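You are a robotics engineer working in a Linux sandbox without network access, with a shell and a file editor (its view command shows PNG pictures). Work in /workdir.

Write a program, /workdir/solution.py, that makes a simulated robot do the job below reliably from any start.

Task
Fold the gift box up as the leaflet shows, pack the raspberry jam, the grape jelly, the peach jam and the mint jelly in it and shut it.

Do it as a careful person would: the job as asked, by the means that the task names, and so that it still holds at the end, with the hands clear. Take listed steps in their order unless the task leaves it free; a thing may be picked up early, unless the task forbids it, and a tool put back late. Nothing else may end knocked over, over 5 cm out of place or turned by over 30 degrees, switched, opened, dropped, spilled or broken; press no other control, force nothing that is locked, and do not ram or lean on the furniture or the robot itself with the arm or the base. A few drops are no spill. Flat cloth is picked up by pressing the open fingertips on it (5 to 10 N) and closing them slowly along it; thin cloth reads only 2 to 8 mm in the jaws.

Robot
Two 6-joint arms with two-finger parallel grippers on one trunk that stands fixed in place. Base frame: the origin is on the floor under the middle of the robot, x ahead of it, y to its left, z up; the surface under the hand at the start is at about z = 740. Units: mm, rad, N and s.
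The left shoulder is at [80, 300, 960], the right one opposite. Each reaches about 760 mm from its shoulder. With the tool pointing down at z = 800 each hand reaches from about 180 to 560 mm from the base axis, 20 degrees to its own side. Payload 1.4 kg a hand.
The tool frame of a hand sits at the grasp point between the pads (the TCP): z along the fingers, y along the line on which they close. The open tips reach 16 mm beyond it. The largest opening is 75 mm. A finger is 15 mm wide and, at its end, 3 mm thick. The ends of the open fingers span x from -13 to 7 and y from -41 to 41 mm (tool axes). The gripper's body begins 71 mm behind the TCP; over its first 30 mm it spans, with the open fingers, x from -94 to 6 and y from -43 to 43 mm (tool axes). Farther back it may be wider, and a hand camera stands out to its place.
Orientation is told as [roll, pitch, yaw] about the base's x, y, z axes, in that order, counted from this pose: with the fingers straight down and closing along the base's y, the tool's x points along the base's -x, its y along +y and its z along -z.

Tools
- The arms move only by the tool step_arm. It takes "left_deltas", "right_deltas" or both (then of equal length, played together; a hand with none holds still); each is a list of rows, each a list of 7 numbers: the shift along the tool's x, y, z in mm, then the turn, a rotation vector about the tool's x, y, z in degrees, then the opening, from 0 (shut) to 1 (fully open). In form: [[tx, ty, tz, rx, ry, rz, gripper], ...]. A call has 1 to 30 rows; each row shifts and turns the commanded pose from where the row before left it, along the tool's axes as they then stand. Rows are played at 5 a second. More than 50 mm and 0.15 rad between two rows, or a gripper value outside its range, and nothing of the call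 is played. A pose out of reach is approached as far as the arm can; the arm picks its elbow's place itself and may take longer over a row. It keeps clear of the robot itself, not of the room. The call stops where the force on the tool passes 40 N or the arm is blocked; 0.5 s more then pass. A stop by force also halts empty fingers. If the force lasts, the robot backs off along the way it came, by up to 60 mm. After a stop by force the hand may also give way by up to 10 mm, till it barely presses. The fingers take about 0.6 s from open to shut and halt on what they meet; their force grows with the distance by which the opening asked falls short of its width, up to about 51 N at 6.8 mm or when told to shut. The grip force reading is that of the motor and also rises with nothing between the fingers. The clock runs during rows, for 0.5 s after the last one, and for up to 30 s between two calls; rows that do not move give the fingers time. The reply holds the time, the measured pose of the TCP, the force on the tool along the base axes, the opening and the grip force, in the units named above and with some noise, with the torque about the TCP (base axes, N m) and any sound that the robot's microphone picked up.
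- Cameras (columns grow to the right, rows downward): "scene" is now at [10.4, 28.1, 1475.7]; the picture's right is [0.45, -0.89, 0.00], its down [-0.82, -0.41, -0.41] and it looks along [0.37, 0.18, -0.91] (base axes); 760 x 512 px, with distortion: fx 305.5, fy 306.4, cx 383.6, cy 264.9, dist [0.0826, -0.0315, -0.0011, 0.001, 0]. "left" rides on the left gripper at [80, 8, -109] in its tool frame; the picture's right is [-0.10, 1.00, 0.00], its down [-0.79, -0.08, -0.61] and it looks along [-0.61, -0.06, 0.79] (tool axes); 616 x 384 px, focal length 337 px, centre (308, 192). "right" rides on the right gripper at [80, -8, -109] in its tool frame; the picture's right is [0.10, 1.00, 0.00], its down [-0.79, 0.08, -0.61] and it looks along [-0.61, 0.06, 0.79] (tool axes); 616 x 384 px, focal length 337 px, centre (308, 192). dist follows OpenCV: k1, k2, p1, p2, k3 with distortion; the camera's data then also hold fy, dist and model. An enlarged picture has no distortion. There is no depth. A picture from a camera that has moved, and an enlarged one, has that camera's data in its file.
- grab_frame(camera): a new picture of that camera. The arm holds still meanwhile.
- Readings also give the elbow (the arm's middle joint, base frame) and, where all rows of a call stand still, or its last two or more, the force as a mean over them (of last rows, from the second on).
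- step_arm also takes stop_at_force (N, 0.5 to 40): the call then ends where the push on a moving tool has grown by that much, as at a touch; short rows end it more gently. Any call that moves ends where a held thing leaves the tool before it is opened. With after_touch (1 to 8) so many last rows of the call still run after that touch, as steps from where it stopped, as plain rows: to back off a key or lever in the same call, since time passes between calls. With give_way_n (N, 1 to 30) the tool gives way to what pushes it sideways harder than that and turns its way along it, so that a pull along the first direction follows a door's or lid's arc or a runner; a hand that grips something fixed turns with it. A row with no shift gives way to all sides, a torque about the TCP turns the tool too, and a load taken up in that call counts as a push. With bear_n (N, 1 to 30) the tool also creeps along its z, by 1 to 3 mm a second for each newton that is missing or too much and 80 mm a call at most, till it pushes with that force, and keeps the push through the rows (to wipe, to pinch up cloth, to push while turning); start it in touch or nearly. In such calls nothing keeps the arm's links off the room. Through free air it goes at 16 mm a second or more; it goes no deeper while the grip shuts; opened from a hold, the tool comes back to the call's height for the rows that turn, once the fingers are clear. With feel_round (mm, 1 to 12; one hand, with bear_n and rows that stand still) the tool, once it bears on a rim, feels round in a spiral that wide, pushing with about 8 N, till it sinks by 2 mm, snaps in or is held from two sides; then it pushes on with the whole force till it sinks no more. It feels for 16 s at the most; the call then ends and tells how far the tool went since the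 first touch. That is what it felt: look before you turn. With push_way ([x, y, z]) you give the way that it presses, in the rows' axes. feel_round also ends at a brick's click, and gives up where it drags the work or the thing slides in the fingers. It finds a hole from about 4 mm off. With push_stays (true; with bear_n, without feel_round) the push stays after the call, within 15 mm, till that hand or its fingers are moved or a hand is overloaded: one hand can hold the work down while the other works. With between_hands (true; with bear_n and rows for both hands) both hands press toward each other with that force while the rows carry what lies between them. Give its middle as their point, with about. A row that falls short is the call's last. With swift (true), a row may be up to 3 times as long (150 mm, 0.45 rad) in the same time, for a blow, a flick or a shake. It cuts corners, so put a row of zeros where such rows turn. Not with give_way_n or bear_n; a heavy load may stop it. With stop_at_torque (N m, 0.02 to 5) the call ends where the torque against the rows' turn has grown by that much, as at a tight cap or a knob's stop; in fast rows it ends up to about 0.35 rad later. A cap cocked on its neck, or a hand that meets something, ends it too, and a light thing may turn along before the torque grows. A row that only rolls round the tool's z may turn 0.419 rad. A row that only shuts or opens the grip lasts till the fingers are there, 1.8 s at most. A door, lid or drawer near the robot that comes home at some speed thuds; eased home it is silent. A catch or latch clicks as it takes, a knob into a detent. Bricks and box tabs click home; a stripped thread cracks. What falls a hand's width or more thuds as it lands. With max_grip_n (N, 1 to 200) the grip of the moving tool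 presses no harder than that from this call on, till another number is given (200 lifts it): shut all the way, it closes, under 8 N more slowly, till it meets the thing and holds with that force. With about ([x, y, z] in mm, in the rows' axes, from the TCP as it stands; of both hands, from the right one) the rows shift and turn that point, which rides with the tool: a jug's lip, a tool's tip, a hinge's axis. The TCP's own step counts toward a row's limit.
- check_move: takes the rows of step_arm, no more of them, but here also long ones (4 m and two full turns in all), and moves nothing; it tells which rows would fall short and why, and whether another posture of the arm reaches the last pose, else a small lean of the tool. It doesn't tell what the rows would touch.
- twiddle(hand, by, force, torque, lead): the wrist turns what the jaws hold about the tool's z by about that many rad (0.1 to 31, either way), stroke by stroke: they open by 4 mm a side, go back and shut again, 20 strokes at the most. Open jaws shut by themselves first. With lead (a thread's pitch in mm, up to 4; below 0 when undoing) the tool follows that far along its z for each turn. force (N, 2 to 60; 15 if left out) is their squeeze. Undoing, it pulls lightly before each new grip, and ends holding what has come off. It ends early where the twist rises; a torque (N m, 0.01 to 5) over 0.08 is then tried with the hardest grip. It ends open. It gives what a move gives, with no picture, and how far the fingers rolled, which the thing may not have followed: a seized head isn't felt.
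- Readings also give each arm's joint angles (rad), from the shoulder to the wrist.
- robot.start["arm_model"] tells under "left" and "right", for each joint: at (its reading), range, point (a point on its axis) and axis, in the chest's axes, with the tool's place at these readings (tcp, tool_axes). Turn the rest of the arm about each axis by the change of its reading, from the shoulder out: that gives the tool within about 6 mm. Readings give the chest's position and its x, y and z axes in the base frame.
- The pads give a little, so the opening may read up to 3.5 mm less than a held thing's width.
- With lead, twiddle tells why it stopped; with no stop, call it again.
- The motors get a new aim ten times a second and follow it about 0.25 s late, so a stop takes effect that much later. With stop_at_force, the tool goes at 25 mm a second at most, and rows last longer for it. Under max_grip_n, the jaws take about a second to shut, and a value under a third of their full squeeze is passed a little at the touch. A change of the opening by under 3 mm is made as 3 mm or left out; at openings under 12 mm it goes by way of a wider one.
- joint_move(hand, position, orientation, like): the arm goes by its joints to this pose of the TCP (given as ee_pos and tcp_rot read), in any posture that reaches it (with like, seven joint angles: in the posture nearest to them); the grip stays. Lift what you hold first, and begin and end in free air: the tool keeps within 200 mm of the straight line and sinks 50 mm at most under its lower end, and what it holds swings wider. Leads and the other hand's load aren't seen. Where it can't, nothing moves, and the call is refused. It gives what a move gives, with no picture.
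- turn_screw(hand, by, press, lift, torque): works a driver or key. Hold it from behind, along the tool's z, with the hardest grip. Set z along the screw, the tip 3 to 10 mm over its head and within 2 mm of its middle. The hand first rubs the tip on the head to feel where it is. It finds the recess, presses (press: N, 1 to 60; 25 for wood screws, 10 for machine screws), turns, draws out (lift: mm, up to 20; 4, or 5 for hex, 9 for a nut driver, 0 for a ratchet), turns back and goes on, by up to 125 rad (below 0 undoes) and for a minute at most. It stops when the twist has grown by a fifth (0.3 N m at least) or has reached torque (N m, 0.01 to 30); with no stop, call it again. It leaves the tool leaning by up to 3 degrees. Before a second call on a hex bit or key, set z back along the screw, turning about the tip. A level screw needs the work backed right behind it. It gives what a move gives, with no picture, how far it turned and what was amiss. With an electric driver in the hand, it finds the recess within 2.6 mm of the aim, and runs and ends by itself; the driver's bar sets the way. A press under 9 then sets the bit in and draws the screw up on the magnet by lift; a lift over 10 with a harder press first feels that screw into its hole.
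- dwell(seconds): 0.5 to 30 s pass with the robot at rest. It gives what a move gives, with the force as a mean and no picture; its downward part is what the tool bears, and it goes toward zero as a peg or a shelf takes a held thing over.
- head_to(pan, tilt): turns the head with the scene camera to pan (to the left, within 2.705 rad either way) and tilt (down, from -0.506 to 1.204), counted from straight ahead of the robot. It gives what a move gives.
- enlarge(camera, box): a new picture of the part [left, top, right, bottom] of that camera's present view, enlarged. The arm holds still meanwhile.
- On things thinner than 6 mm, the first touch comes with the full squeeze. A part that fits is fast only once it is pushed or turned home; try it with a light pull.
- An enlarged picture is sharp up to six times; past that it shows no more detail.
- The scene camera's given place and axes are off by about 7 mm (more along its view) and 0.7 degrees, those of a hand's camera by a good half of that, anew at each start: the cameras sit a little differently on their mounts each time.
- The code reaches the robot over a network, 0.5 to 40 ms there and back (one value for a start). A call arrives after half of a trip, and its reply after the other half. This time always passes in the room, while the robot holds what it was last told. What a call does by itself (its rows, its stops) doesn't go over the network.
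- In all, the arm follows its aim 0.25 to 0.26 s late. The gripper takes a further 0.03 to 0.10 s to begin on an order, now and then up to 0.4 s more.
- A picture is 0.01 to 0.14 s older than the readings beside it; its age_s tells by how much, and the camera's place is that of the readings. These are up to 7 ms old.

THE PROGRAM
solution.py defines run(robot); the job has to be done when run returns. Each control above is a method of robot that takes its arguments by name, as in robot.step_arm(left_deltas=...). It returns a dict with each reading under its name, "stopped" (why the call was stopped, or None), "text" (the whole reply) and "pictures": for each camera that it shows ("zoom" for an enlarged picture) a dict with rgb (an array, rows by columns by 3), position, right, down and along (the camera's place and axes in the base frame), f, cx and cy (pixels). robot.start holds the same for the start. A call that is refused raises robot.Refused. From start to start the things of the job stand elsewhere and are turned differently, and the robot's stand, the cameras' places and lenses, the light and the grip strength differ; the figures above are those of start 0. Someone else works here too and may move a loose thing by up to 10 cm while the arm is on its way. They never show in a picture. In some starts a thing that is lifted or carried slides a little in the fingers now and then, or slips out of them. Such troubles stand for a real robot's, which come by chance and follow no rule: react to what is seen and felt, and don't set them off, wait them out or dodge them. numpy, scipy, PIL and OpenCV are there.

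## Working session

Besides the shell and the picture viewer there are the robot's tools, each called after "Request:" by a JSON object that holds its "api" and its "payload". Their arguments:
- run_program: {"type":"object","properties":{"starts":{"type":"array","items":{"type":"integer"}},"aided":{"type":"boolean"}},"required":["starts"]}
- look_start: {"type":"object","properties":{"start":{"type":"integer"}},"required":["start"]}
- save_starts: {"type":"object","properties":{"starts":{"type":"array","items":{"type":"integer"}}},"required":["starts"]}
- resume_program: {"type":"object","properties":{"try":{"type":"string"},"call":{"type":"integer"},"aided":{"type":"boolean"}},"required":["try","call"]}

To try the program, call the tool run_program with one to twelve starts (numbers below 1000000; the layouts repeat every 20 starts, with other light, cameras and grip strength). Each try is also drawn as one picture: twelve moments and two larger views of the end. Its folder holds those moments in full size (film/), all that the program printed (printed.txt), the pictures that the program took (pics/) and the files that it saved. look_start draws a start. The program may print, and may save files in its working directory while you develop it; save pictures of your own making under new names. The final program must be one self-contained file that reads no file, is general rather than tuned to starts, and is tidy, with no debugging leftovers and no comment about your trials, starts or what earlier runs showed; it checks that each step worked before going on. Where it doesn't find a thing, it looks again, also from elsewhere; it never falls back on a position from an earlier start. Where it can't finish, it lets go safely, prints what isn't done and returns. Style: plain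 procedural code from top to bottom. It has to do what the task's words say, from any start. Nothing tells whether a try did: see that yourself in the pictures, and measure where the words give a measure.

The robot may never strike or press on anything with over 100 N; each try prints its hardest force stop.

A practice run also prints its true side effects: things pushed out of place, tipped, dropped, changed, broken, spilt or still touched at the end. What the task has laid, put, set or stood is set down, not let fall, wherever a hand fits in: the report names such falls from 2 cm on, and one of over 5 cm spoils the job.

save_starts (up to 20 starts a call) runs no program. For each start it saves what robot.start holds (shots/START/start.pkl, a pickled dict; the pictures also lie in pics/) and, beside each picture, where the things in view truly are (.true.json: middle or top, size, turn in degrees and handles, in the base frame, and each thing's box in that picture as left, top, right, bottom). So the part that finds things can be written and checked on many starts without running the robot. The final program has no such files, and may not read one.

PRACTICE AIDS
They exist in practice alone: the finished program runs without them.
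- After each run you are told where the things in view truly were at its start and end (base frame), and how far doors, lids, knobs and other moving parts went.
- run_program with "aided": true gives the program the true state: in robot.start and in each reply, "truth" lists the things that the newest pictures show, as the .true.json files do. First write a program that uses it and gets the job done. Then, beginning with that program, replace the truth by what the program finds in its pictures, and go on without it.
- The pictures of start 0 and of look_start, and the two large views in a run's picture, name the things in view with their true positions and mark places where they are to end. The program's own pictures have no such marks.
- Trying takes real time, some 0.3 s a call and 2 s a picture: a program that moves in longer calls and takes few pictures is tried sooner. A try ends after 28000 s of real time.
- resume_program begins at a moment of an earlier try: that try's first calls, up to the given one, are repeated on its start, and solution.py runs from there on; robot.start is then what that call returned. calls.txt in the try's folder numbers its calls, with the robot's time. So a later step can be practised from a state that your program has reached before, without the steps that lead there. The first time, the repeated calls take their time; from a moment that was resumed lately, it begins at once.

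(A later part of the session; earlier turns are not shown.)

```bash
cd /workdir && cat dev/x.py && wc -l dev/a_core.py dev/b_*.py dev/c_*.py dev/d_dev.py && cat b.sh
```

```text
def run(robot):
    load_state(robot, "059_start50/raise_the_front_wall2"); snap("go", (170, 280))
    hand, holder = "right", "left"
    axes = tool_axes(0, 52, 26)
    fly({hand: at(axes, (205, -135, 60))}, 0)
    grip = take_hold(holder, front_grip(holder, 50))
    go(holder, to(tipped(grip, holder, 8), pace=6)); st(holder, "tipped")
    go(hand, at(axes, (207, -130, 5)), to(at(axes, (207, -82, 4)), pace=10))
    st(hand, "under")
    go(holder, to(grip, pace=8)); st(holder, "down")
    go(holder, to(gap=30), backed(grip, 70), max_grip_n=200); st(holder, "left")
    hold = at(tool_axes(0, -15), (10, 238, CARD))
    fly({holder: raised(hold, 90)}, 0)
    press_down(holder, hold, 26, 0)
    follow(hand, [back_station(*step) for step in BACK_PATH], pace=15)
    snap("over")
  376 dev/a_core.py
  317 dev/b_vision.py
   95 dev/b_wthings.py
   65 dev/c_0box.py
  151 dev/c_0look.py
  129 dev/c_1way.py
  160 dev/c_2jars.py
  381 dev/c_3fold.py
  133 dev/c_5lid.py
  140 dev/c_7main.py
  102 dev/d_dev.py
 2049 total
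cd /workdir; cat dev/a_core.py $(ls dev/b_*.py) $(ls dev/c_*.py 2>/dev/null) dev/d_dev.py dev/${1:-x}.py > solution.py; python3 -c "import ast;ast.parse(open('solution.py').read())"; date
```

```bash
cd /workdir && cat dev/a_core.py
```

```text
"""Fold a roll-end gift box, pack four jars in it and shut it.

Frames: "room" is the base frame as the cameras see it; "box" has its origin on the table under the
middle of the box's floor, x toward the lid, y to the left and z up. Lengths are mm, angles degrees
unless they are joint angles or rotation vectors.
"""
import re
from contextlib import suppress
from types import SimpleNamespace

import cv2
import numpy as np
from scipy.ndimage import map_coordinates
from scipy.optimize import least_squares, linear_sum_assignment
from scipy.spatial import cKDTree
from scipy.spatial.transform import Rotation

HANDS = ("left", "right")
SIDE = {"left": 1, "right": -1}
JOINTS = [0, 1, 3, 4, 5, 6]
TABLE = 740.0
DOWN = np.diag([-1.0, 1.0, -1.0])
FULL_GAP = 75.0
TIP_Z = 16.0
TIP = (0.0, 0.0, TIP_Z)

S = SimpleNamespace()


class Trouble(Exception):
    """A step could not be done."""


# ---------------------------------------------------------------- geometry

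def turn(vector):
    vector = np.asarray(vector, float)
    angle = np.linalg.norm(vector)
    if angle < 1e-12:
        return np.eye(3)
    x, y, z = vector / angle
    cross = np.array([[0, -z, y], [z, 0, -x], [-y, x, 0]])
    return np.eye(3) + np.sin(angle) * cross + (1 - np.cos(angle)) * (cross @ cross)


def rotvec(matrix):
    return Rotation.from_matrix(matrix).as_rotvec()


def rot_x(degrees):
    return turn([np.radians(degrees), 0, 0])


def rot_y(degrees):
    return turn([0, np.radians(degrees), 0])


def rot_z(degrees):
    return turn([0, 0, np.radians(degrees)])


def pose(axes=np.eye(3), place=(0, 0, 0)):
    matrix = np.eye(4)
    matrix[:3, :3] = axes
    matrix[:3, 3] = place
    return matrix


def inverse(frame):
    return pose(frame[:3, :3].T, -frame[:3, :3].T @ frame[:3, 3])


def carry(frame, points):
    return np.asarray(points, float) @ frame[:3, :3].T + frame[:3, 3]


def unit(vector):
    vector = np.asarray(vector, float)
    return vector / np.linalg.norm(vector, axis=-1, keepdims=True)


def nearest_rotation(matrix):
    u, _, v = np.linalg.svd(matrix)
    return u @ v


def flat_pose(x, y, yaw):
    return pose(rot_z(yaw), [x, y, TABLE])


def yaw_of(frame):
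    return np.degrees(np.arctan2(frame[1, 0], frame[0, 0]))


def between(first, second, share):
    axes = first[:3, :3] @ turn(share * rotvec(first[:3, :3].T @ second[:3, :3]))
    return pose(axes, first[:3, 3] + share * (second[:3, 3] - first[:3, 3]))


def apart(first, second):
    """Distance (mm) and turn (degrees) between two poses."""
    return (np.linalg.norm(second[:3, 3] - first[:3, 3]),
            np.degrees(np.linalg.norm(rotvec(first[:3, :3].T @ second[:3, :3]))))


# ---------------------------------------------------------------- arm model

# What an arm's calibration holds: joint offsets, sag per N m, shift and lean of its foot, and the
# turn and shift of its camera on the mount. First the usual value, then the usual spread.
OFFSET, SAG, FOOT, LEAN, EYE_TURN, EYE_SHIFT = (slice(0, 6), slice(6, 12), slice(12, 15), slice(15, 18),
                                                slice(18, 21), slice(21, 24))
USUAL = np.r_[np.zeros(6), 0, 0.04, 0.12, 0.45, 0.45, 0.3, np.zeros(12)]
SPREAD = np.r_[[3.0] * 6, 0.01, 0.05, 0.1, 0.15, 0.15, 0.15, [12.0] * 3, 0.4, 0.6, 0.4, [0.4] * 3, [4.0] * 3]
STIFFNESS = np.array([250.0, 300.0, 300.0, 14.0, 14.0, 10.0])


def load_arm(start, hand):
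    model = start["arm_model"][hand]
    chest = np.round(start["chest position"])
    return SimpleNamespace(
        zero=np.array(model["at"])[JOINTS], limits=np.array(model["range"])[JOINTS],
        points=np.array(model["point"])[JOINTS] + chest, axes=unit(np.array(model["axis"])[JOINTS]),
        tool=pose(nearest_rotation(np.array(model["tool_axes"]).T), np.array(model["tcp"]) + chest),
        fit=USUAL.copy(), eye=None, views=[], tips=[], lens=None, aim=None, sent=None, joints=None, bias=None, gap=FULL_GAP,
        load=None, taken_from=None)


def chain(arm, joints):
    """The tool's pose and each joint's point and axis by the maker's model."""
    axes, place, points, directions = np.eye(3), np.zeros(3), [], []
    for point, axis, angle in zip(arm.points, arm.axes, joints - arm.zero):
        points.append(axes @ point + place)
        directions.append(axes @ axis)
        step = turn(axis * angle)
        place = place + axes @ (point - step @ point)
        axes = axes @ step
    return pose(axes, place) @ arm.tool, np.array(points), np.array(directions)


def weight_torques(arm, joints):
    tool, points, axes = chain(arm, joints)
    middles = np.array([points[0], (points[1] + points[2]) / 2, (points[2] + points[3]) / 2, points[4], points[5],
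                        carry(tool, [-35, 0, -90])])
    weights = np.array([0, 1.3, 1.0, 0.45, 0.4, 0.7]) * 9.81e-3
    arms = (weights[None, :, None] * (middles[None] - points[:, None]) * np.triu(np.ones((6, 6)))[..., None]).sum(1)
    return axes[:, 1] * arms[:, 0] - axes[:, 0] * arms[:, 1]


def foot_pose(arm, fit):
    return pose(turn(np.radians(fit[LEAN])), arm.points[0] + fit[FOOT]) @ pose(place=-arm.points[0])


def joint_error(fit, torques):
    return np.radians(fit[OFFSET] + fit[SAG] * torques)


def true_pose(arm, joints, fit=None, torques=None):
    """Where the tool really is at these joint readings."""
    fit = arm.fit if fit is None else fit
    torques = weight_torques(arm, joints) if torques is None else torques
    return foot_pose(arm, fit) @ chain(arm, joints + joint_error(fit, torques))[0]


def solve(arm, target, joints, limits):
    """Joint angles that put the maker's model at the target, and what is left of the way there."""
    scale = np.array([1, 1, 1, 150, 150, 150.0])
    joints = joints.copy()
    for _ in range(40):
        tool, points, axes = chain(arm, joints)
        miss = np.r_[target[:3, 3] - tool[:3, 3], rotvec(target[:3, :3] @ tool[:3, :3].T)] * scale
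        if np.linalg.norm(miss) < 0.03:
            break
        jacobian = np.vstack([np.cross(axes, tool[:3, 3] - points).T, axes.T]) * scale[:, None]
        step = np.linalg.solve(jacobian.T @ jacobian + 4 * np.eye(6), jacobian.T @ miss)
        joints = np.clip(joints + step * min(1, 0.4 / np.abs(step).max()), limits[:, 0], limits[:, 1])
    return joints, np.linalg.norm(miss)


def joints_for(arm, target, near=None):
    """Joint readings at which the tool really is at the target, and by how much it misses."""
    near = arm.joints if near is None else near
    error = joint_error(arm.fit, weight_torques(arm, near))
    limits = arm.limits + error[:, None] + [0.02, -0.02]
    limits[2, 0] = 0.35
    joints, miss = solve(arm, inverse(foot_pose(arm, arm.fit)) @ target, near + error, limits)
    return joints - joint_error(arm.fit, weight_torques(arm, joints - error)), miss


def read_pose(hand):
    axes = Rotation.from_euler("xyz", S.reply[hand + "_tcp_rot"]).as_matrix() @ DOWN
    return pose(axes, S.reply[hand + "_ee_pos"])


def read_joints(hand):
    arm = S.arms[hand]
    return solve(arm, read_pose(hand), np.array(S.reply[hand + "_joint angles"])[JOINTS], arm.limits + [-1, 1])[0]


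def load_torques(arm, joints, force, torque=(0, 0, 0), point=(0, 0, 0)):
    """Joint torques (N m) from a force at a point of the tool and a torque, both along the room's axes."""
    tool, points, axes = chain(arm, joints)
    return np.cross(axes, carry(tool, point) - points) @ force / 1000 + axes @ torque


def tool_now(hand, loaded=False):
    arm, joints = S.arms[hand], read_joints(hand)
    torques = weight_torques(arm, joints)
    if loaded:
        torques = torques + load_torques(arm, joints, S.reply[hand + "_force"], S.reply[hand + "_wrist_torque"])
    return true_pose(arm, joints, torques=torques)


def strain(hand, target, force, point=TIP):
    """How far to overshoot each joint so that the tool, held at the target by what it touches, pushes with that force."""
    arm = S.arms[hand]
    torques = load_torques(arm, joints_for(arm, target)[0], S.box[:3, :3] @ force, point=point)
    return torques * (1 / STIFFNESS + np.radians(arm.fit[SAG]))


def trail(hand):
    """How far each joint stays behind what it was told."""
    arm = S.arms[hand]
    return arm.joints + arm.bias - read_joints(hand)


def gap_now(hand):
    return S.reply[hand + "_finger_gap"]


def felt(hand):
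    """The force on the tool along the box's axes."""
    return S.box[:3, :3].T @ S.reply[hand + "_force"]


def where(hand, point=TIP):
    """Where a point of the tool is, in the box's frame."""
    return carry(inverse(S.box) @ tool_now(hand, True), point)


def take_stock(hand):
    """Start the commands afresh from where the hand stands."""
    arm = S.arms[hand]
    arm.joints, arm.bias, arm.sent, arm.aim = read_joints(hand), np.zeros(6), read_pose(hand), tool_now(hand)


# ---------------------------------------------------------------- motion

def note(reply):
    """Keep the newest readings, and all that was said and heard."""
    S.reply = {**S.reply, **reply}
    S.heard += reply["text"]
    return reply


def wait(seconds):
    note(S.robot.dwell(seconds=seconds))


def row_toward(hand, frame, gap, bias):
    """The next row of a hand's command, which keeps just clear of the trunk."""
    arm = S.arms[hand]
    arm.aim, arm.gap, arm.bias = frame, gap, bias
    arm.joints, miss = joints_for(arm, frame)
    asked = np.clip(arm.joints + bias, arm.limits[:, 0] + 0.01, arm.limits[:, 1] - 0.01)
    if miss > 3: log("MISS", hand, miss, arm.joints)  # dev
    if miss > 40:
        raise Trouble("the " + hand + " arm can't reach there")
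    step = inverse(arm.sent) @ pose(place=[np.clip(4 - trunk_room(hand, asked), 0, 14), 0, 0]) @ chain(arm, asked)[0]
    shift, spin = step[:3, 3], rotvec(step[:3, :3])
    share = min(1, 49.5 / (np.linalg.norm(shift) + 1e-9), 0.149 / (np.linalg.norm(spin) + 1e-9))
    arm.sent = arm.sent @ pose(turn(share * spin), share * shift)
    return [round(float(value), 4) for value in (*(share * shift), *np.degrees(share * spin), np.clip(gap / FULL_GAP, 0, 1))]


def send(paths, options):
    """Send one call's rows. Returns why it ended early, or None."""
    states, rows = {hand: [dict(vars(S.arms[hand]))] for hand in paths}, {hand + "_deltas": [] for hand in paths}
    try:
        for hand, path in paths.items():
            for entry in path:
                rows[hand + "_deltas"].append(row_toward(hand, *entry))
                states[hand].append(dict(vars(S.arms[hand])))
        reply = note(S.robot.step_arm(**rows, **options))
    except (Trouble, S.robot.Refused) as reason:
        for hand in paths:
            vars(S.arms[hand]).update(states[hand][0])
        raise Trouble(str(reason))
    short = re.search(r"\w+ hand out of reach.*?row (\d+).*", reply["text"])
    for hand in HANDS:
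        halted = reply["stopped"] and (hand in paths or "(" + hand + " hand)" in reply["stopped"])
        if halted or hand + " hand out of reach" in reply["text"]:
            take_stock(hand)
        elif short and hand in paths:
            vars(S.arms[hand]).update(states[hand][int(short.group(1))])
    return reply["stopped"] or (short and short.group())


def play(paths, **options):
    """Play paths {hand: [(pose, gap, bias), ...]}, one entry a row.

    A call also ends where card slips from between the fingers, where a row falls short, and where a hand that only
    holds the box down is overloaded; then the rest is played. Any other stop is trouble.
    """
    length, first, halts = max(len(path) for path in paths.values()), 0, 0
    paths = {hand: path + path[-1:] * (length - len(path)) for hand, path in paths.items()}
    while first < length:
        holds = {hand: (arm.aim, arm.gap, 0.7 * arm.bias) for hand, arm in S.arms.items() if hand not in paths}
        halt = send({hand: path[first:first + 30] for hand, path in paths.items()}, options)
        if not halt:
            first += 30
            continue
        log("STOP", halt[:200 if "reach" in halt else 110])
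        halts += 1
        row = re.search(r"row (\d+)", halt)
        holders = [hand for hand in holds if "(" + hand + " hand)" in halt]
        slipped = "left the tool" in halt and not any(S.arms[hand].load for hand in paths)
        if not row or halts > 3 or not (slipped or holders or "out of reach" in halt):
            raise Trouble(halt)
        for hand in holders:
            play({hand: [holds[hand]] * 2})
        first += int(row.group(1)) - ("out of reach" not in halt)


def to(frame=None, gap=None, push=None, point=TIP, bias=None, pace=None):
    """A station of a path: a pose, a finger gap, and a push (box axes, at a point of the tool) or a joint bias."""
    return SimpleNamespace(frame=frame, gap=gap, push=push, point=point, bias=bias, pace=pace)


def line(hand, stations, pace=25.0, spin=7.0):
    """Rows along straight lines through stations or bare poses."""
    arm = S.arms[hand]
    here, gap, bias, rows = arm.aim, arm.gap, arm.bias, []
    for station in stations:
        station = to(station) if isinstance(station, np.ndarray) else station
        there = here if station.frame is None else station.frame
        new_gap = gap if station.gap is None else station.gap
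        new_bias = np.zeros(6) if station.bias is None else station.bias
        if station.push is not None:
            new_bias = new_bias + strain(hand, there, station.push, station.point)
        distance, angle = apart(here, there)
        count = int(np.ceil(max(distance / (station.pace or pace), angle / spin, abs(new_gap - gap) / 25,
                                np.abs(new_bias - bias).max() / 0.05, 1)))
        for share in np.arange(1, count + 1) / count:
            rows.append((between(here, there, share), gap + share * (new_gap - gap), bias + share * (new_bias - bias)))
        here, gap, bias = there, new_gap, new_bias
    return rows


def other(hand):
    return HANDS[hand == "left"]


def raised(frame, height):
    return pose(place=[0, 0, height]) @ frame


def backed(frame, distance):
    return frame @ pose(place=[0, 0, -distance])


def both(stations, pace=25.0, spin=7.0, **options):
    """Move both hands at once through stations(hand)."""
    play({hand: line(hand, stations(hand), pace, spin) for hand in HANDS}, **options)


def go(hand, *stations, pace=25.0, **options):
    play({hand: line(hand, stations, pace)}, **options)


def begin(robot):
    S.robot, S.reply, S.heard = robot, robot.start, ""
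    S.box, S.angles, S.locked, S.jars, S.packed = None, {}, {}, {}, []
    S.leaflet = S.drawings = np.zeros((0, 3))
    S.arms = {hand: load_arm(robot.start, hand) for hand in HANDS}
    for hand in HANDS:
        take_stock(hand)
```

```bash
cd /workdir && cat dev/c_3fold.py
```

```text
# ---------------------------------------------------------------- folding the walls

def standing_goal():
    """Where the box is to stand once it has walls: between the arms, by their own reckoning."""
    spot = pose(DOWN, [400, 0, TABLE + 50])
    x, y, _ = 2 * spot[:3, 3] - np.mean([chain(S.arms[hand], reach(hand, spot)[0])[0][:3, 3] for hand in HANDS], axis=0)
    return flat_pose(x, y, 0)


def pad_end(finger, gap, x=0.0):
    """The end of the pad of the finger on the tool's +y (1) or -y (-1) side."""
    return np.array([x, finger * gap / 2, TIP_Z])


def round_crease(name, angle, reach, off, y):
    """A point so far from the front or back wall's crease and so far off its outer face, with the wall at that angle."""
    way = np.sign(PANELS[name].point[0])
    return carry(panel_frames({name: angle})[name], [way * (41.5 + reach), y, -off])


def follow(hand, stations, most=20.0, pace=12.0):
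    """Push through stations, asking at each for as much more as the hand trails, till the force has grown by the most."""
    before = felt(hand)
    for station in stations:
        station.bias = trail(hand)
        go(hand, station, pace=pace)
        st(hand, " f", station.point)
        if np.linalg.norm(felt(other(hand))) > 30: st(other(hand), " holder")  # dev
        if np.linalg.norm(felt(hand) - before) > most:
            log("FOLLOW ENDED")
            return


def press_down(hand, frame, force, gap=FULL_GAP):
    """From above, set the fingertips on the card and press it to the table, making up for what the force falls short."""
    go(hand, to(raised(frame, 7), gap), to(raised(frame, -2), pace=4), to(frame, push=[0, 0, -0.7 * force]))
    st(hand, "touch")
    go(hand, to(frame, push=[0, 0, np.clip(felt(hand)[2], 0.3 * force, force) - 1.7 * force]))
    st(hand, "press")


def lift_off(hand, height=90):
    here = tool_now(hand, True)
    go(hand, here, to(raised(here, 15), pace=10), raised(here, height))


def room_astride(box):
    """How far from the trunk the hands are when they stand astride the flat front wall of a blank that lies there."""
    move = box @ inverse(S.box)
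    return min(trunk_room(hand, reach(hand, move @ astride(hand, -2, FULL_GAP).frame)[0]) for hand in HANDS)


def flat_goal():
    """Where the blank is to be folded: straight ahead, clear of the trunk and, if there is room, of the leaflet."""
    nearest = 320 - room_astride(flat_pose(320, 0, 0))
    foot = S.leaflet[np.abs(S.leaflet[:, 1]) < 100, 0].min(initial=1000)
    return flat_pose(np.clip(foot - 253, nearest + 14, nearest + 30), standing_goal()[1, 3], 0)


def drag_blank(goal):
    """Press the blank with the fingertips of both hands and slide it. They go a fifth farther, since they slip on it."""
    move = between(S.box, goal, 1.2) @ inverse(S.box)

    def drag_grip(hand):
        side = SIDE[hand]
        grips = [at(tool_axes(-25 * side), (x, y * side, CARD)) for x, y in ((20, 140), (75, 125), (-5, 175), (-5, 232))]
        return max(grips, key=lambda grip: min(0.25, *(reach(hand, raised(frame, height))[1]
                                                       for height in (0, 55) for frame in (grip, move @ grip))))

    grips = {hand: drag_grip(hand) for hand in HANDS}
    fly({hand: raised(grips[hand], 50) for hand in HANDS}, 30)
    both(lambda hand: [raised(grips[hand], 7), to(raised(grips[hand], -2), pace=4), to(grips[hand], push=[0, 0, -7])])
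    for hand in HANDS: st(hand, "drag")  # dev
    ends = {hand: move @ grips[hand] for hand in HANDS}
    both(lambda hand: [to(ends[hand], push=[0, 0, -7])], pace=12)
    for _ in range(3):
        both(lambda hand: [to(raised(ends[hand], tool_now(hand)[2, 3] - ends[hand][2, 3]), bias=trail(hand))])
    S.box = goal
    for hand in HANDS: st(hand, "dragged")  # dev
    here = {hand: tool_now(hand, True) for hand in HANDS}
    both(lambda hand: [here[hand], to(raised(here[hand], 15), pace=8), raised(here[hand], 60)])


PRISE_TILT = 38


def astride(hand, tilt, gap, x=-36.0, z=CARD, force=0, share=1.0, asked=None, lean=14):
    """A station with one fingertip on the floor just behind the front crease and the other toward the wall's edge."""
    side = SIDE[hand]
    frame = at(rot_y(tilt) @ tool_axes(-90 * side, -lean * side), (x, 110 * side, z), pad_end(side, gap, 6))
    return to(frame, gap if asked is None else asked, [0, 0, -force], pad_end(side * share, gap, 6))


def gap_over_wall(angle, tilt, x):
    """The gap at which the outer finger of a hand astride the front wall holds it at that angle."""
    point = round_crease("front", angle, 64.7, 0, 0) - [x, 0, CARD]
    return -point @ rot_y(tilt)[:, 0]


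def prise_front_wall():
    """Both hands pinch the front wall from its edge to the floor and tilt, which lifts the edge."""
    both(lambda hand: [astride(hand, -2, FULL_GAP, z=12), astride(hand, -2, FULL_GAP, z=8)], max_grip_n=200)
    both(lambda hand: [astride(hand, -2, FULL_GAP, z=0)], pace=4)
    both(lambda hand: [astride(hand, -2, FULL_GAP, force=18, share=0.4)])
    width = gap_over_wall(S.angles.get("front", 0), -2, -36)
    both(lambda hand: [astride(hand, -2, width, force=18, share=0.4, asked=0)], max_grip_n=12)
    held = {hand: gap_now(hand) for hand in HANDS}
    for hand in HANDS: st(hand, "grip", pad_end(SIDE[hand], held[hand], 6))  # dev
    if min(held.values()) < 30:
        raise Trouble("a finger missed the front wall's edge")
    for tilt, squeeze in ((8, 3.2), (16, 3.2), (28, 6.3), (PRISE_TILT, 6.3)):
        for hand in HANDS:
            S.arms[hand].gap = held[hand] - squeeze
        both(lambda hand: [astride(hand, tilt, held[hand] - squeeze + 3, -36 - 0.3 * (squeeze - 3), force=18,
                                   asked=held[hand] - squeeze)], 12, 4, max_grip_n=200)
        st("left", "tilt %d" % tilt, pad_end(1, gap_now("left"), 6))


def leave_edge(hand):
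    return [astride(hand, PRISE_TILT, 65, -38, force=8, asked=FULL_GAP), astride(hand, PRISE_TILT, FULL_GAP, z=8)]


def wall_station(hand, angle, tilt, force=14):
    """A hand astride the front wall holds it at that angle."""
    return astride(hand, tilt, gap_over_wall(angle, tilt, -31), -31, force=force, lean=14 + 0.36 * tilt)


def overbend_front_wall():
    """Turn the wall well past upright, since it springs back; as far as the arms go and the hands don't jam."""
    steps = []
    for step in ((85, 8), (100, 16), (115, 28), (128, 38), (138, 46)):
        if steps and min(reach(hand, wall_station(hand, *step).frame)[1] for hand in HANDS) < 0.03:
            break
        steps.append(step)
        both(lambda hand: [wall_station(hand, *step)], 12, 4)
        for hand in HANDS: st(hand, "over", pad_end(SIDE[hand], gap_now(hand), 6))  # dev
        if len(steps) > 3 and max(np.linalg.norm(felt(hand)[:2]) for hand in HANDS) > 12:
            break
    wait(4)
    both(lambda hand: [wall_station(hand, *step, 4) for step in steps[-2:0:-1] + [(70, 0)]]
         + [astride(hand, 0, 45, -28, 10), astride(hand, 0, 45, -28, 90)], 20, 5)


def fold_front_wall():
    """Prise the front wall up. Once it starts from high enough, take it astride hand over hand and fold it."""
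    angle = S.angles.get("front", 0)
    fly({hand: astride(hand, -2, FULL_GAP, z=60).frame for hand in HANDS}, FULL_GAP)
    snap("astride", (60, 60), (-60, 0))
    if angle < 52:
        prise_front_wall()
    if angle < 17:
        wait(2)
        both(lambda hand: leave_edge(hand) + [astride(hand, 15, FULL_GAP, z=70)])
        S.angles["front"] = angle + 18
        return
    for hand, end, tilt in (("right", 68, 15), ("left", 75, 0)):
        if angle < 52:
            go(hand, *leave_edge(hand))
        go(hand, astride(hand, 0, FULL_GAP, z=8), astride(hand, 0, FULL_GAP, -31, force=14))
        go(hand, *[wall_station(hand, end * share, tilt * (2 * share - 1)) for share in (0.5, 0.75, 1)], max_grip_n=200)
        st(hand, "deep", pad_end(SIDE[hand], gap_now(hand), 6))
    overbend_front_wall()
    S.angles["front"] = 77


def front_grip(hand, y, lean=0, tilt=0):
    """The pose that holds the standing front wall by its faces, the fingers along it but for the tilt."""
    angle = S.angles["front"]
    axes = rot_y(angle - 90 + tilt) @ tool_axes(-90 * SIDE[hand], -lean * SIDE[hand])
    return at(axes, round_crease("front", angle, 30, -CARD / 2, y), (0, 0, 0))


def take_hold(hand, grip):
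    fly({hand: backed(grip, 75)}, 30)
    go(hand, to(grip, pace=15), to(gap=0), max_grip_n=200)
    st(hand, "grip")
    return grip


def tipped(grip, hand, tilt):
    """The grip with the box tipped about that hand's end, which lifts the other end."""
    edge = np.array([0, 150 * SIDE[hand], 0])
    return S.box @ pose(place=edge) @ pose(rot_x(-tilt * SIDE[hand])) @ pose(place=-edge) @ inverse(S.box) @ grip


def leave_front_wall(hand, grip):
    go(hand, to(grip, pace=8), to(gap=30), backed(grip, 70), max_grip_n=200)


def hold_floor(hand, y):
    axes = tool_axes(0, 0, 28)
    fly({hand: at(axes, (-5, y, 90))}, FULL_GAP)
    press_down(hand, at(axes, (10, y, CARD)), 14)


def back_station(angle, lean, y):
    """The shut fingertips behind the tuck flap, with back wall, lid and flap raised as one."""
    lean_x, length = np.interp(angle, [75, 130], [15, -15]), np.interp(angle, [100, 135], [165, 135])
    return to(at(tool_axes(0, lean, lean_x), round_crease("back", angle, length, 2, y)))


# The fingertips' way round the back wall's crease: the wall's angle, their lean toward the middle, and their y.
BACK_PATH = [(12, 68, -82), (22, 80, -80), (35, 82, -74), (45, 82, -72), (60, 80, -70), (74, 75, -68), (90, 62, -56),
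             (105, 52, -42), (120, 50, -28), (132, 50, -20), (142, 50, -20), (142, 50, -20)]


def start_back_wall(hand, holder):
    """The holder tips the blank so that the other hand gets under it. That one raises it a first time and stays behind it."""
    axes = tool_axes(0, 52, 26)
    fly({hand: at(axes, (205, -135, 60))}, 0)
    grip = take_hold(holder, front_grip(holder, 50))
    go(holder, to(tipped(grip, holder, 8), pace=6))
    go(hand, at(axes, (207, -130, 5)), to(at(axes, (207, -82, 4)), pace=10))
    st(hand, "under")
    leave_front_wall(holder, grip)
    hold_floor(holder, -10)
    follow(hand, [back_station(*step) for step in BACK_PATH[:5] + [(70, 77, -72)]], pace=15)
    snap("up")
    go(hand, back_station(50, 82, -72), back_station(30, 82, -72))
    lift_off(holder)
    S.angles["back"] = 35


def fold_back_wall():
    """Turn the back wall well past upright, with the blank held down by its side flap, out of the lid's way."""
    hand, holder = "right", "left"
    flat = S.angles.get("back", 0) < 18
    if flat:
        start_back_wall(hand, holder)
    hold = at(tool_axes(0, -15), (10, 238, CARD))
    fly({holder: raised(hold, 90)}, 0)
    go(holder, to(raised(hold, 7), pace=25 if flat else 8))
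    press_down(holder, hold, 26, 0)
    behind = 35 if flat else min(S.angles["back"] - 8, 40)
    if not flat:
        lean = np.interp(behind, [12, 22], [68, 80])
        fly({hand: back_station(behind, lean, -170).frame}, 0)
        go(hand, back_station(behind, lean, -80))
    follow(hand, [back_station(*step) for step in BACK_PATH if step[0] > behind], pace=15)
    snap("over")
    wait(4)
    go(hand, *[back_station(*step) for step in ((125, 50, -28), (105, 52, -45), (85, 60, -60), (64, 60, -80), (64, 60, -200))],
       pace=18)
    lift_off(holder)
    S.angles["back"] = 78


def slide_box(goal):
    """Slide the box by its front wall: near the middle and with straight fingers, if a hand can get there."""
    move = goal @ inverse(S.box)
    grips = [(hand, front_grip(hand, y * SIDE[hand], 0, tilt))
             for tilt in (0, 15, 30) for y in (30, 85) for hand in (HANDS if S.box[1, 3] > 0 else HANDS[::-1])]
    hand, grip = max(grips, key=lambda pair: min(0.06, *(reach(pair[0], frame)[1]
                                                         for frame in (backed(pair[1], 75), pair[1], move @ pair[1]))))
    take_hold(hand, grip)
    go(hand, to(move @ grip, pace=15))
    S.box = goal
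    leave_front_wall(hand, move @ grip)


# The fingertips' way round an ear's crease: the ear's angle, lean toward the middle, lean toward the lid, distance off the card.
EAR_PATHS = {
    "front": [(-25, 40, 10, 6), (0, 40, 10, 6), (30, 40, 10, 6), (60, 40, 10, 5), (90, 42, 10, 2), (115, 45, 10, 3),
              (135, 45, 10, 5), (150, 45, 10, 5), (150, 45, 10, 5)],
    "back": [(-25, 52, 5, 6), (0, 52, 5, 6), (30, 50, 10, 6), (60, 48, 25, 4), (90, 45, 35, 2), (115, 42, 35, 2),
             (135, 40, 35, 2), (150, 40, 35, 2), (150, 40, 35, 2)]}


def ear_station(hand, wall, angle, lean_y, lean_x, off):
    side, name = SIDE[hand], hand + " " + wall + " ear"
    frame = panel_frames({**S.angles, name: angle})[name]
    spot = carry(frame, [np.sign(PANELS[wall].point[0]) * 63.5, side * 148, -off])
    return to(at(tool_axes(0, -side * lean_y, lean_x), spot), 0)


def open_ears(hand):
    return [wall for wall in ("front", "back") if S.angles.get(hand + " " + wall + " ear", 0) < 60]


def fold_ears(hand):
    hold_floor(other(hand), 0)
    for wall in open_ears(hand):
        stations = [ear_station(hand, wall, *step) for step in EAR_PATHS[wall]]
        fly({hand: backed(stations[0].frame, 100)}, 0)
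        go(hand, stations[0])
        snap("ear", (70, 70), (0, 120 * SIDE[hand]))
        follow(hand, stations[1:])
        wait(3)
        go(hand, *[station.frame for station in stations[-3:2:-1]], pace=15)
        go(hand, backed(stations[3].frame, 130))
        S.angles[hand + " " + wall + " ear"] = 85
    lift_off(other(hand))


# The inner fingertip's way over a side wall: x, y, z, lean toward the middle, lean toward the lid, gap. It begins
# either under the flat flap or round one that was rolled before.
ROLL_FLAT = [(0, 236, 30, 52, 10, 0), (0, 220, 67, 60, 10, 0), (0, 192, 96, 62, 15, 0), (0, 155, 115, 58, 20, 0),
             (0, 122, 119, 50, 30, 66), (10, 92, 111, 38, 35, 68)]
ROLL_AGAIN = [(0, 160, 84, 50, 25, 72), (0, 138, 90, 50, 25, 72), (5, 114, 97, 48, 30, 72), (10, 86, 97, 38, 35, 70)]
ROLL_DOWN = [(12, 74, 92, 28, 35, 68), (12, 68, 70, 18, 35, 64), (12, 70, 55, 15, 35, 59), (12, 75, 41, 12, 35, 53),
             (12, 84, 27, 8, 35, 43), (12, 93, 18, 3, 35, 33)]


def roll_station(hand, x, y, z, lean_y, lean_x, gap):
    side = SIDE[hand]
    point = pad_end(-side, gap)
    return to(at(tool_axes(0, -side * lean_y, lean_x), (x, side * y, z), point), gap, point=point)


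def pinch_side_wall(hand):
    """Pinch the rolled wall and draw its inner half down till the tab clicks into the slot in the floor."""
    def pinch(z, force):
        return to(roll_station(hand, 8, 114, z, 0, 35, 10).frame, 0, [0, 0, -force])

    go(hand, roll_station(hand, 10, 98, 32, 0, 35, 26), roll_station(hand, 8, 106, 36, 0, 35, 18))
    go(hand, pinch(38, 0), to(), to(), max_grip_n=12)
    for step in ((34, 8), (32, 15), (29, 20), (25, 22), (21, 24), (17, 25)):
        go(hand, pinch(*step))
        tab(hand, "drag")  # dev
        if "click" in S.heard or felt(hand)[2] > 32:
            break
    go(hand, tool_now(hand, True), to(gap=30), max_grip_n=200)
    go(hand, backed(S.arms[hand].aim, 90))


def press_rim(hand):
    """Press on top of a rolled wall, which sends its tab all the way home."""
    spot = at(tool_axes(-90 * SIDE[hand]), (0, 117 * SIDE[hand], 68))
    fly({hand: raised(spot, 45)}, 24)
    go(hand, raised(spot, 9), to(spot, pace=4))
    for force in (14, 21):
        go(hand, to(spot, push=[0, 0, -force]))
        tab(hand, "rim")  # dev
        if "click" in S.heard:
            break
    lift_off(hand, 50)


def roll_side(hand):
    """The other hand holds the box by its front wall; this one raises the side flap and rolls it over the ears.

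    To let this hand under a flap that lies flat, the other one tips the box.
    """
    side, holder = SIDE[hand], other(hand)
    flat = S.angles.get(hand + " outer", 0) < 30
    axes = tool_axes(0, -side * 52, 10)
    if flat:
        fly({hand: at(axes, (0, side * 285, 60))}, 0)
    else:
        fly({hand: roll_station(hand, 0, 200, 130, 50, 25, 72).frame}, 72)
    grip = take_hold(holder, front_grip(holder, -side * 40, 15))
    if flat:
        go(holder, to(tipped(grip, holder, 6), pace=6))
        go(hand, at(axes, (0, side * 280, 5)), to(at(axes, (0, side * 240, 4)), pace=10))
        snap("under", (60, 90), (0, side * 160))
        go(holder, to(grip, pace=6))
    grip = S.box @ panel_frames({"front": 90 - S.angles["front"]})["front"] @ inverse(S.box) @ grip
    go(holder, to(grip, pace=6), to(grip, push=[0, 0, -6], point=(0, 0, 0)))
    st(holder, "hold")
    S.heard = ""
    follow(hand, [roll_station(hand, *step) for step in (ROLL_FLAT if flat else ROLL_AGAIN) + ROLL_DOWN], most=30)
    pinch_side_wall(hand)
    leave_front_wall(holder, grip)
    S.angles.update({"front": 90, hand + " outer": 90, hand + " top": 83, hand + " inner": 97})


def lock_back_wall():
    """Push the back wall upright, which takes its ears all the way into the side walls."""
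    hand, holder = "right", "left"
    grip = take_hold(holder, front_grip(holder, 30, 20))
    go(holder, to(grip, push=[0, 0, -6], point=(0, 0, 0)))
    behind = S.angles["back"] - 14
    fly({hand: back_station(behind, 60, -200).frame}, 0)
    go(hand, back_station(behind, 60, -80))
    snap("behind", (50, 50), (40, 0))
    follow(hand, [back_station(angle, 60, -60) for angle in (70, 78, 84, 88) if angle > behind])
    go(hand, back_station(78, 60, -60), back_station(70, 60, -80), back_station(70, 60, -200))
    leave_front_wall(holder, grip)
    S.angles["back"] = 90
```

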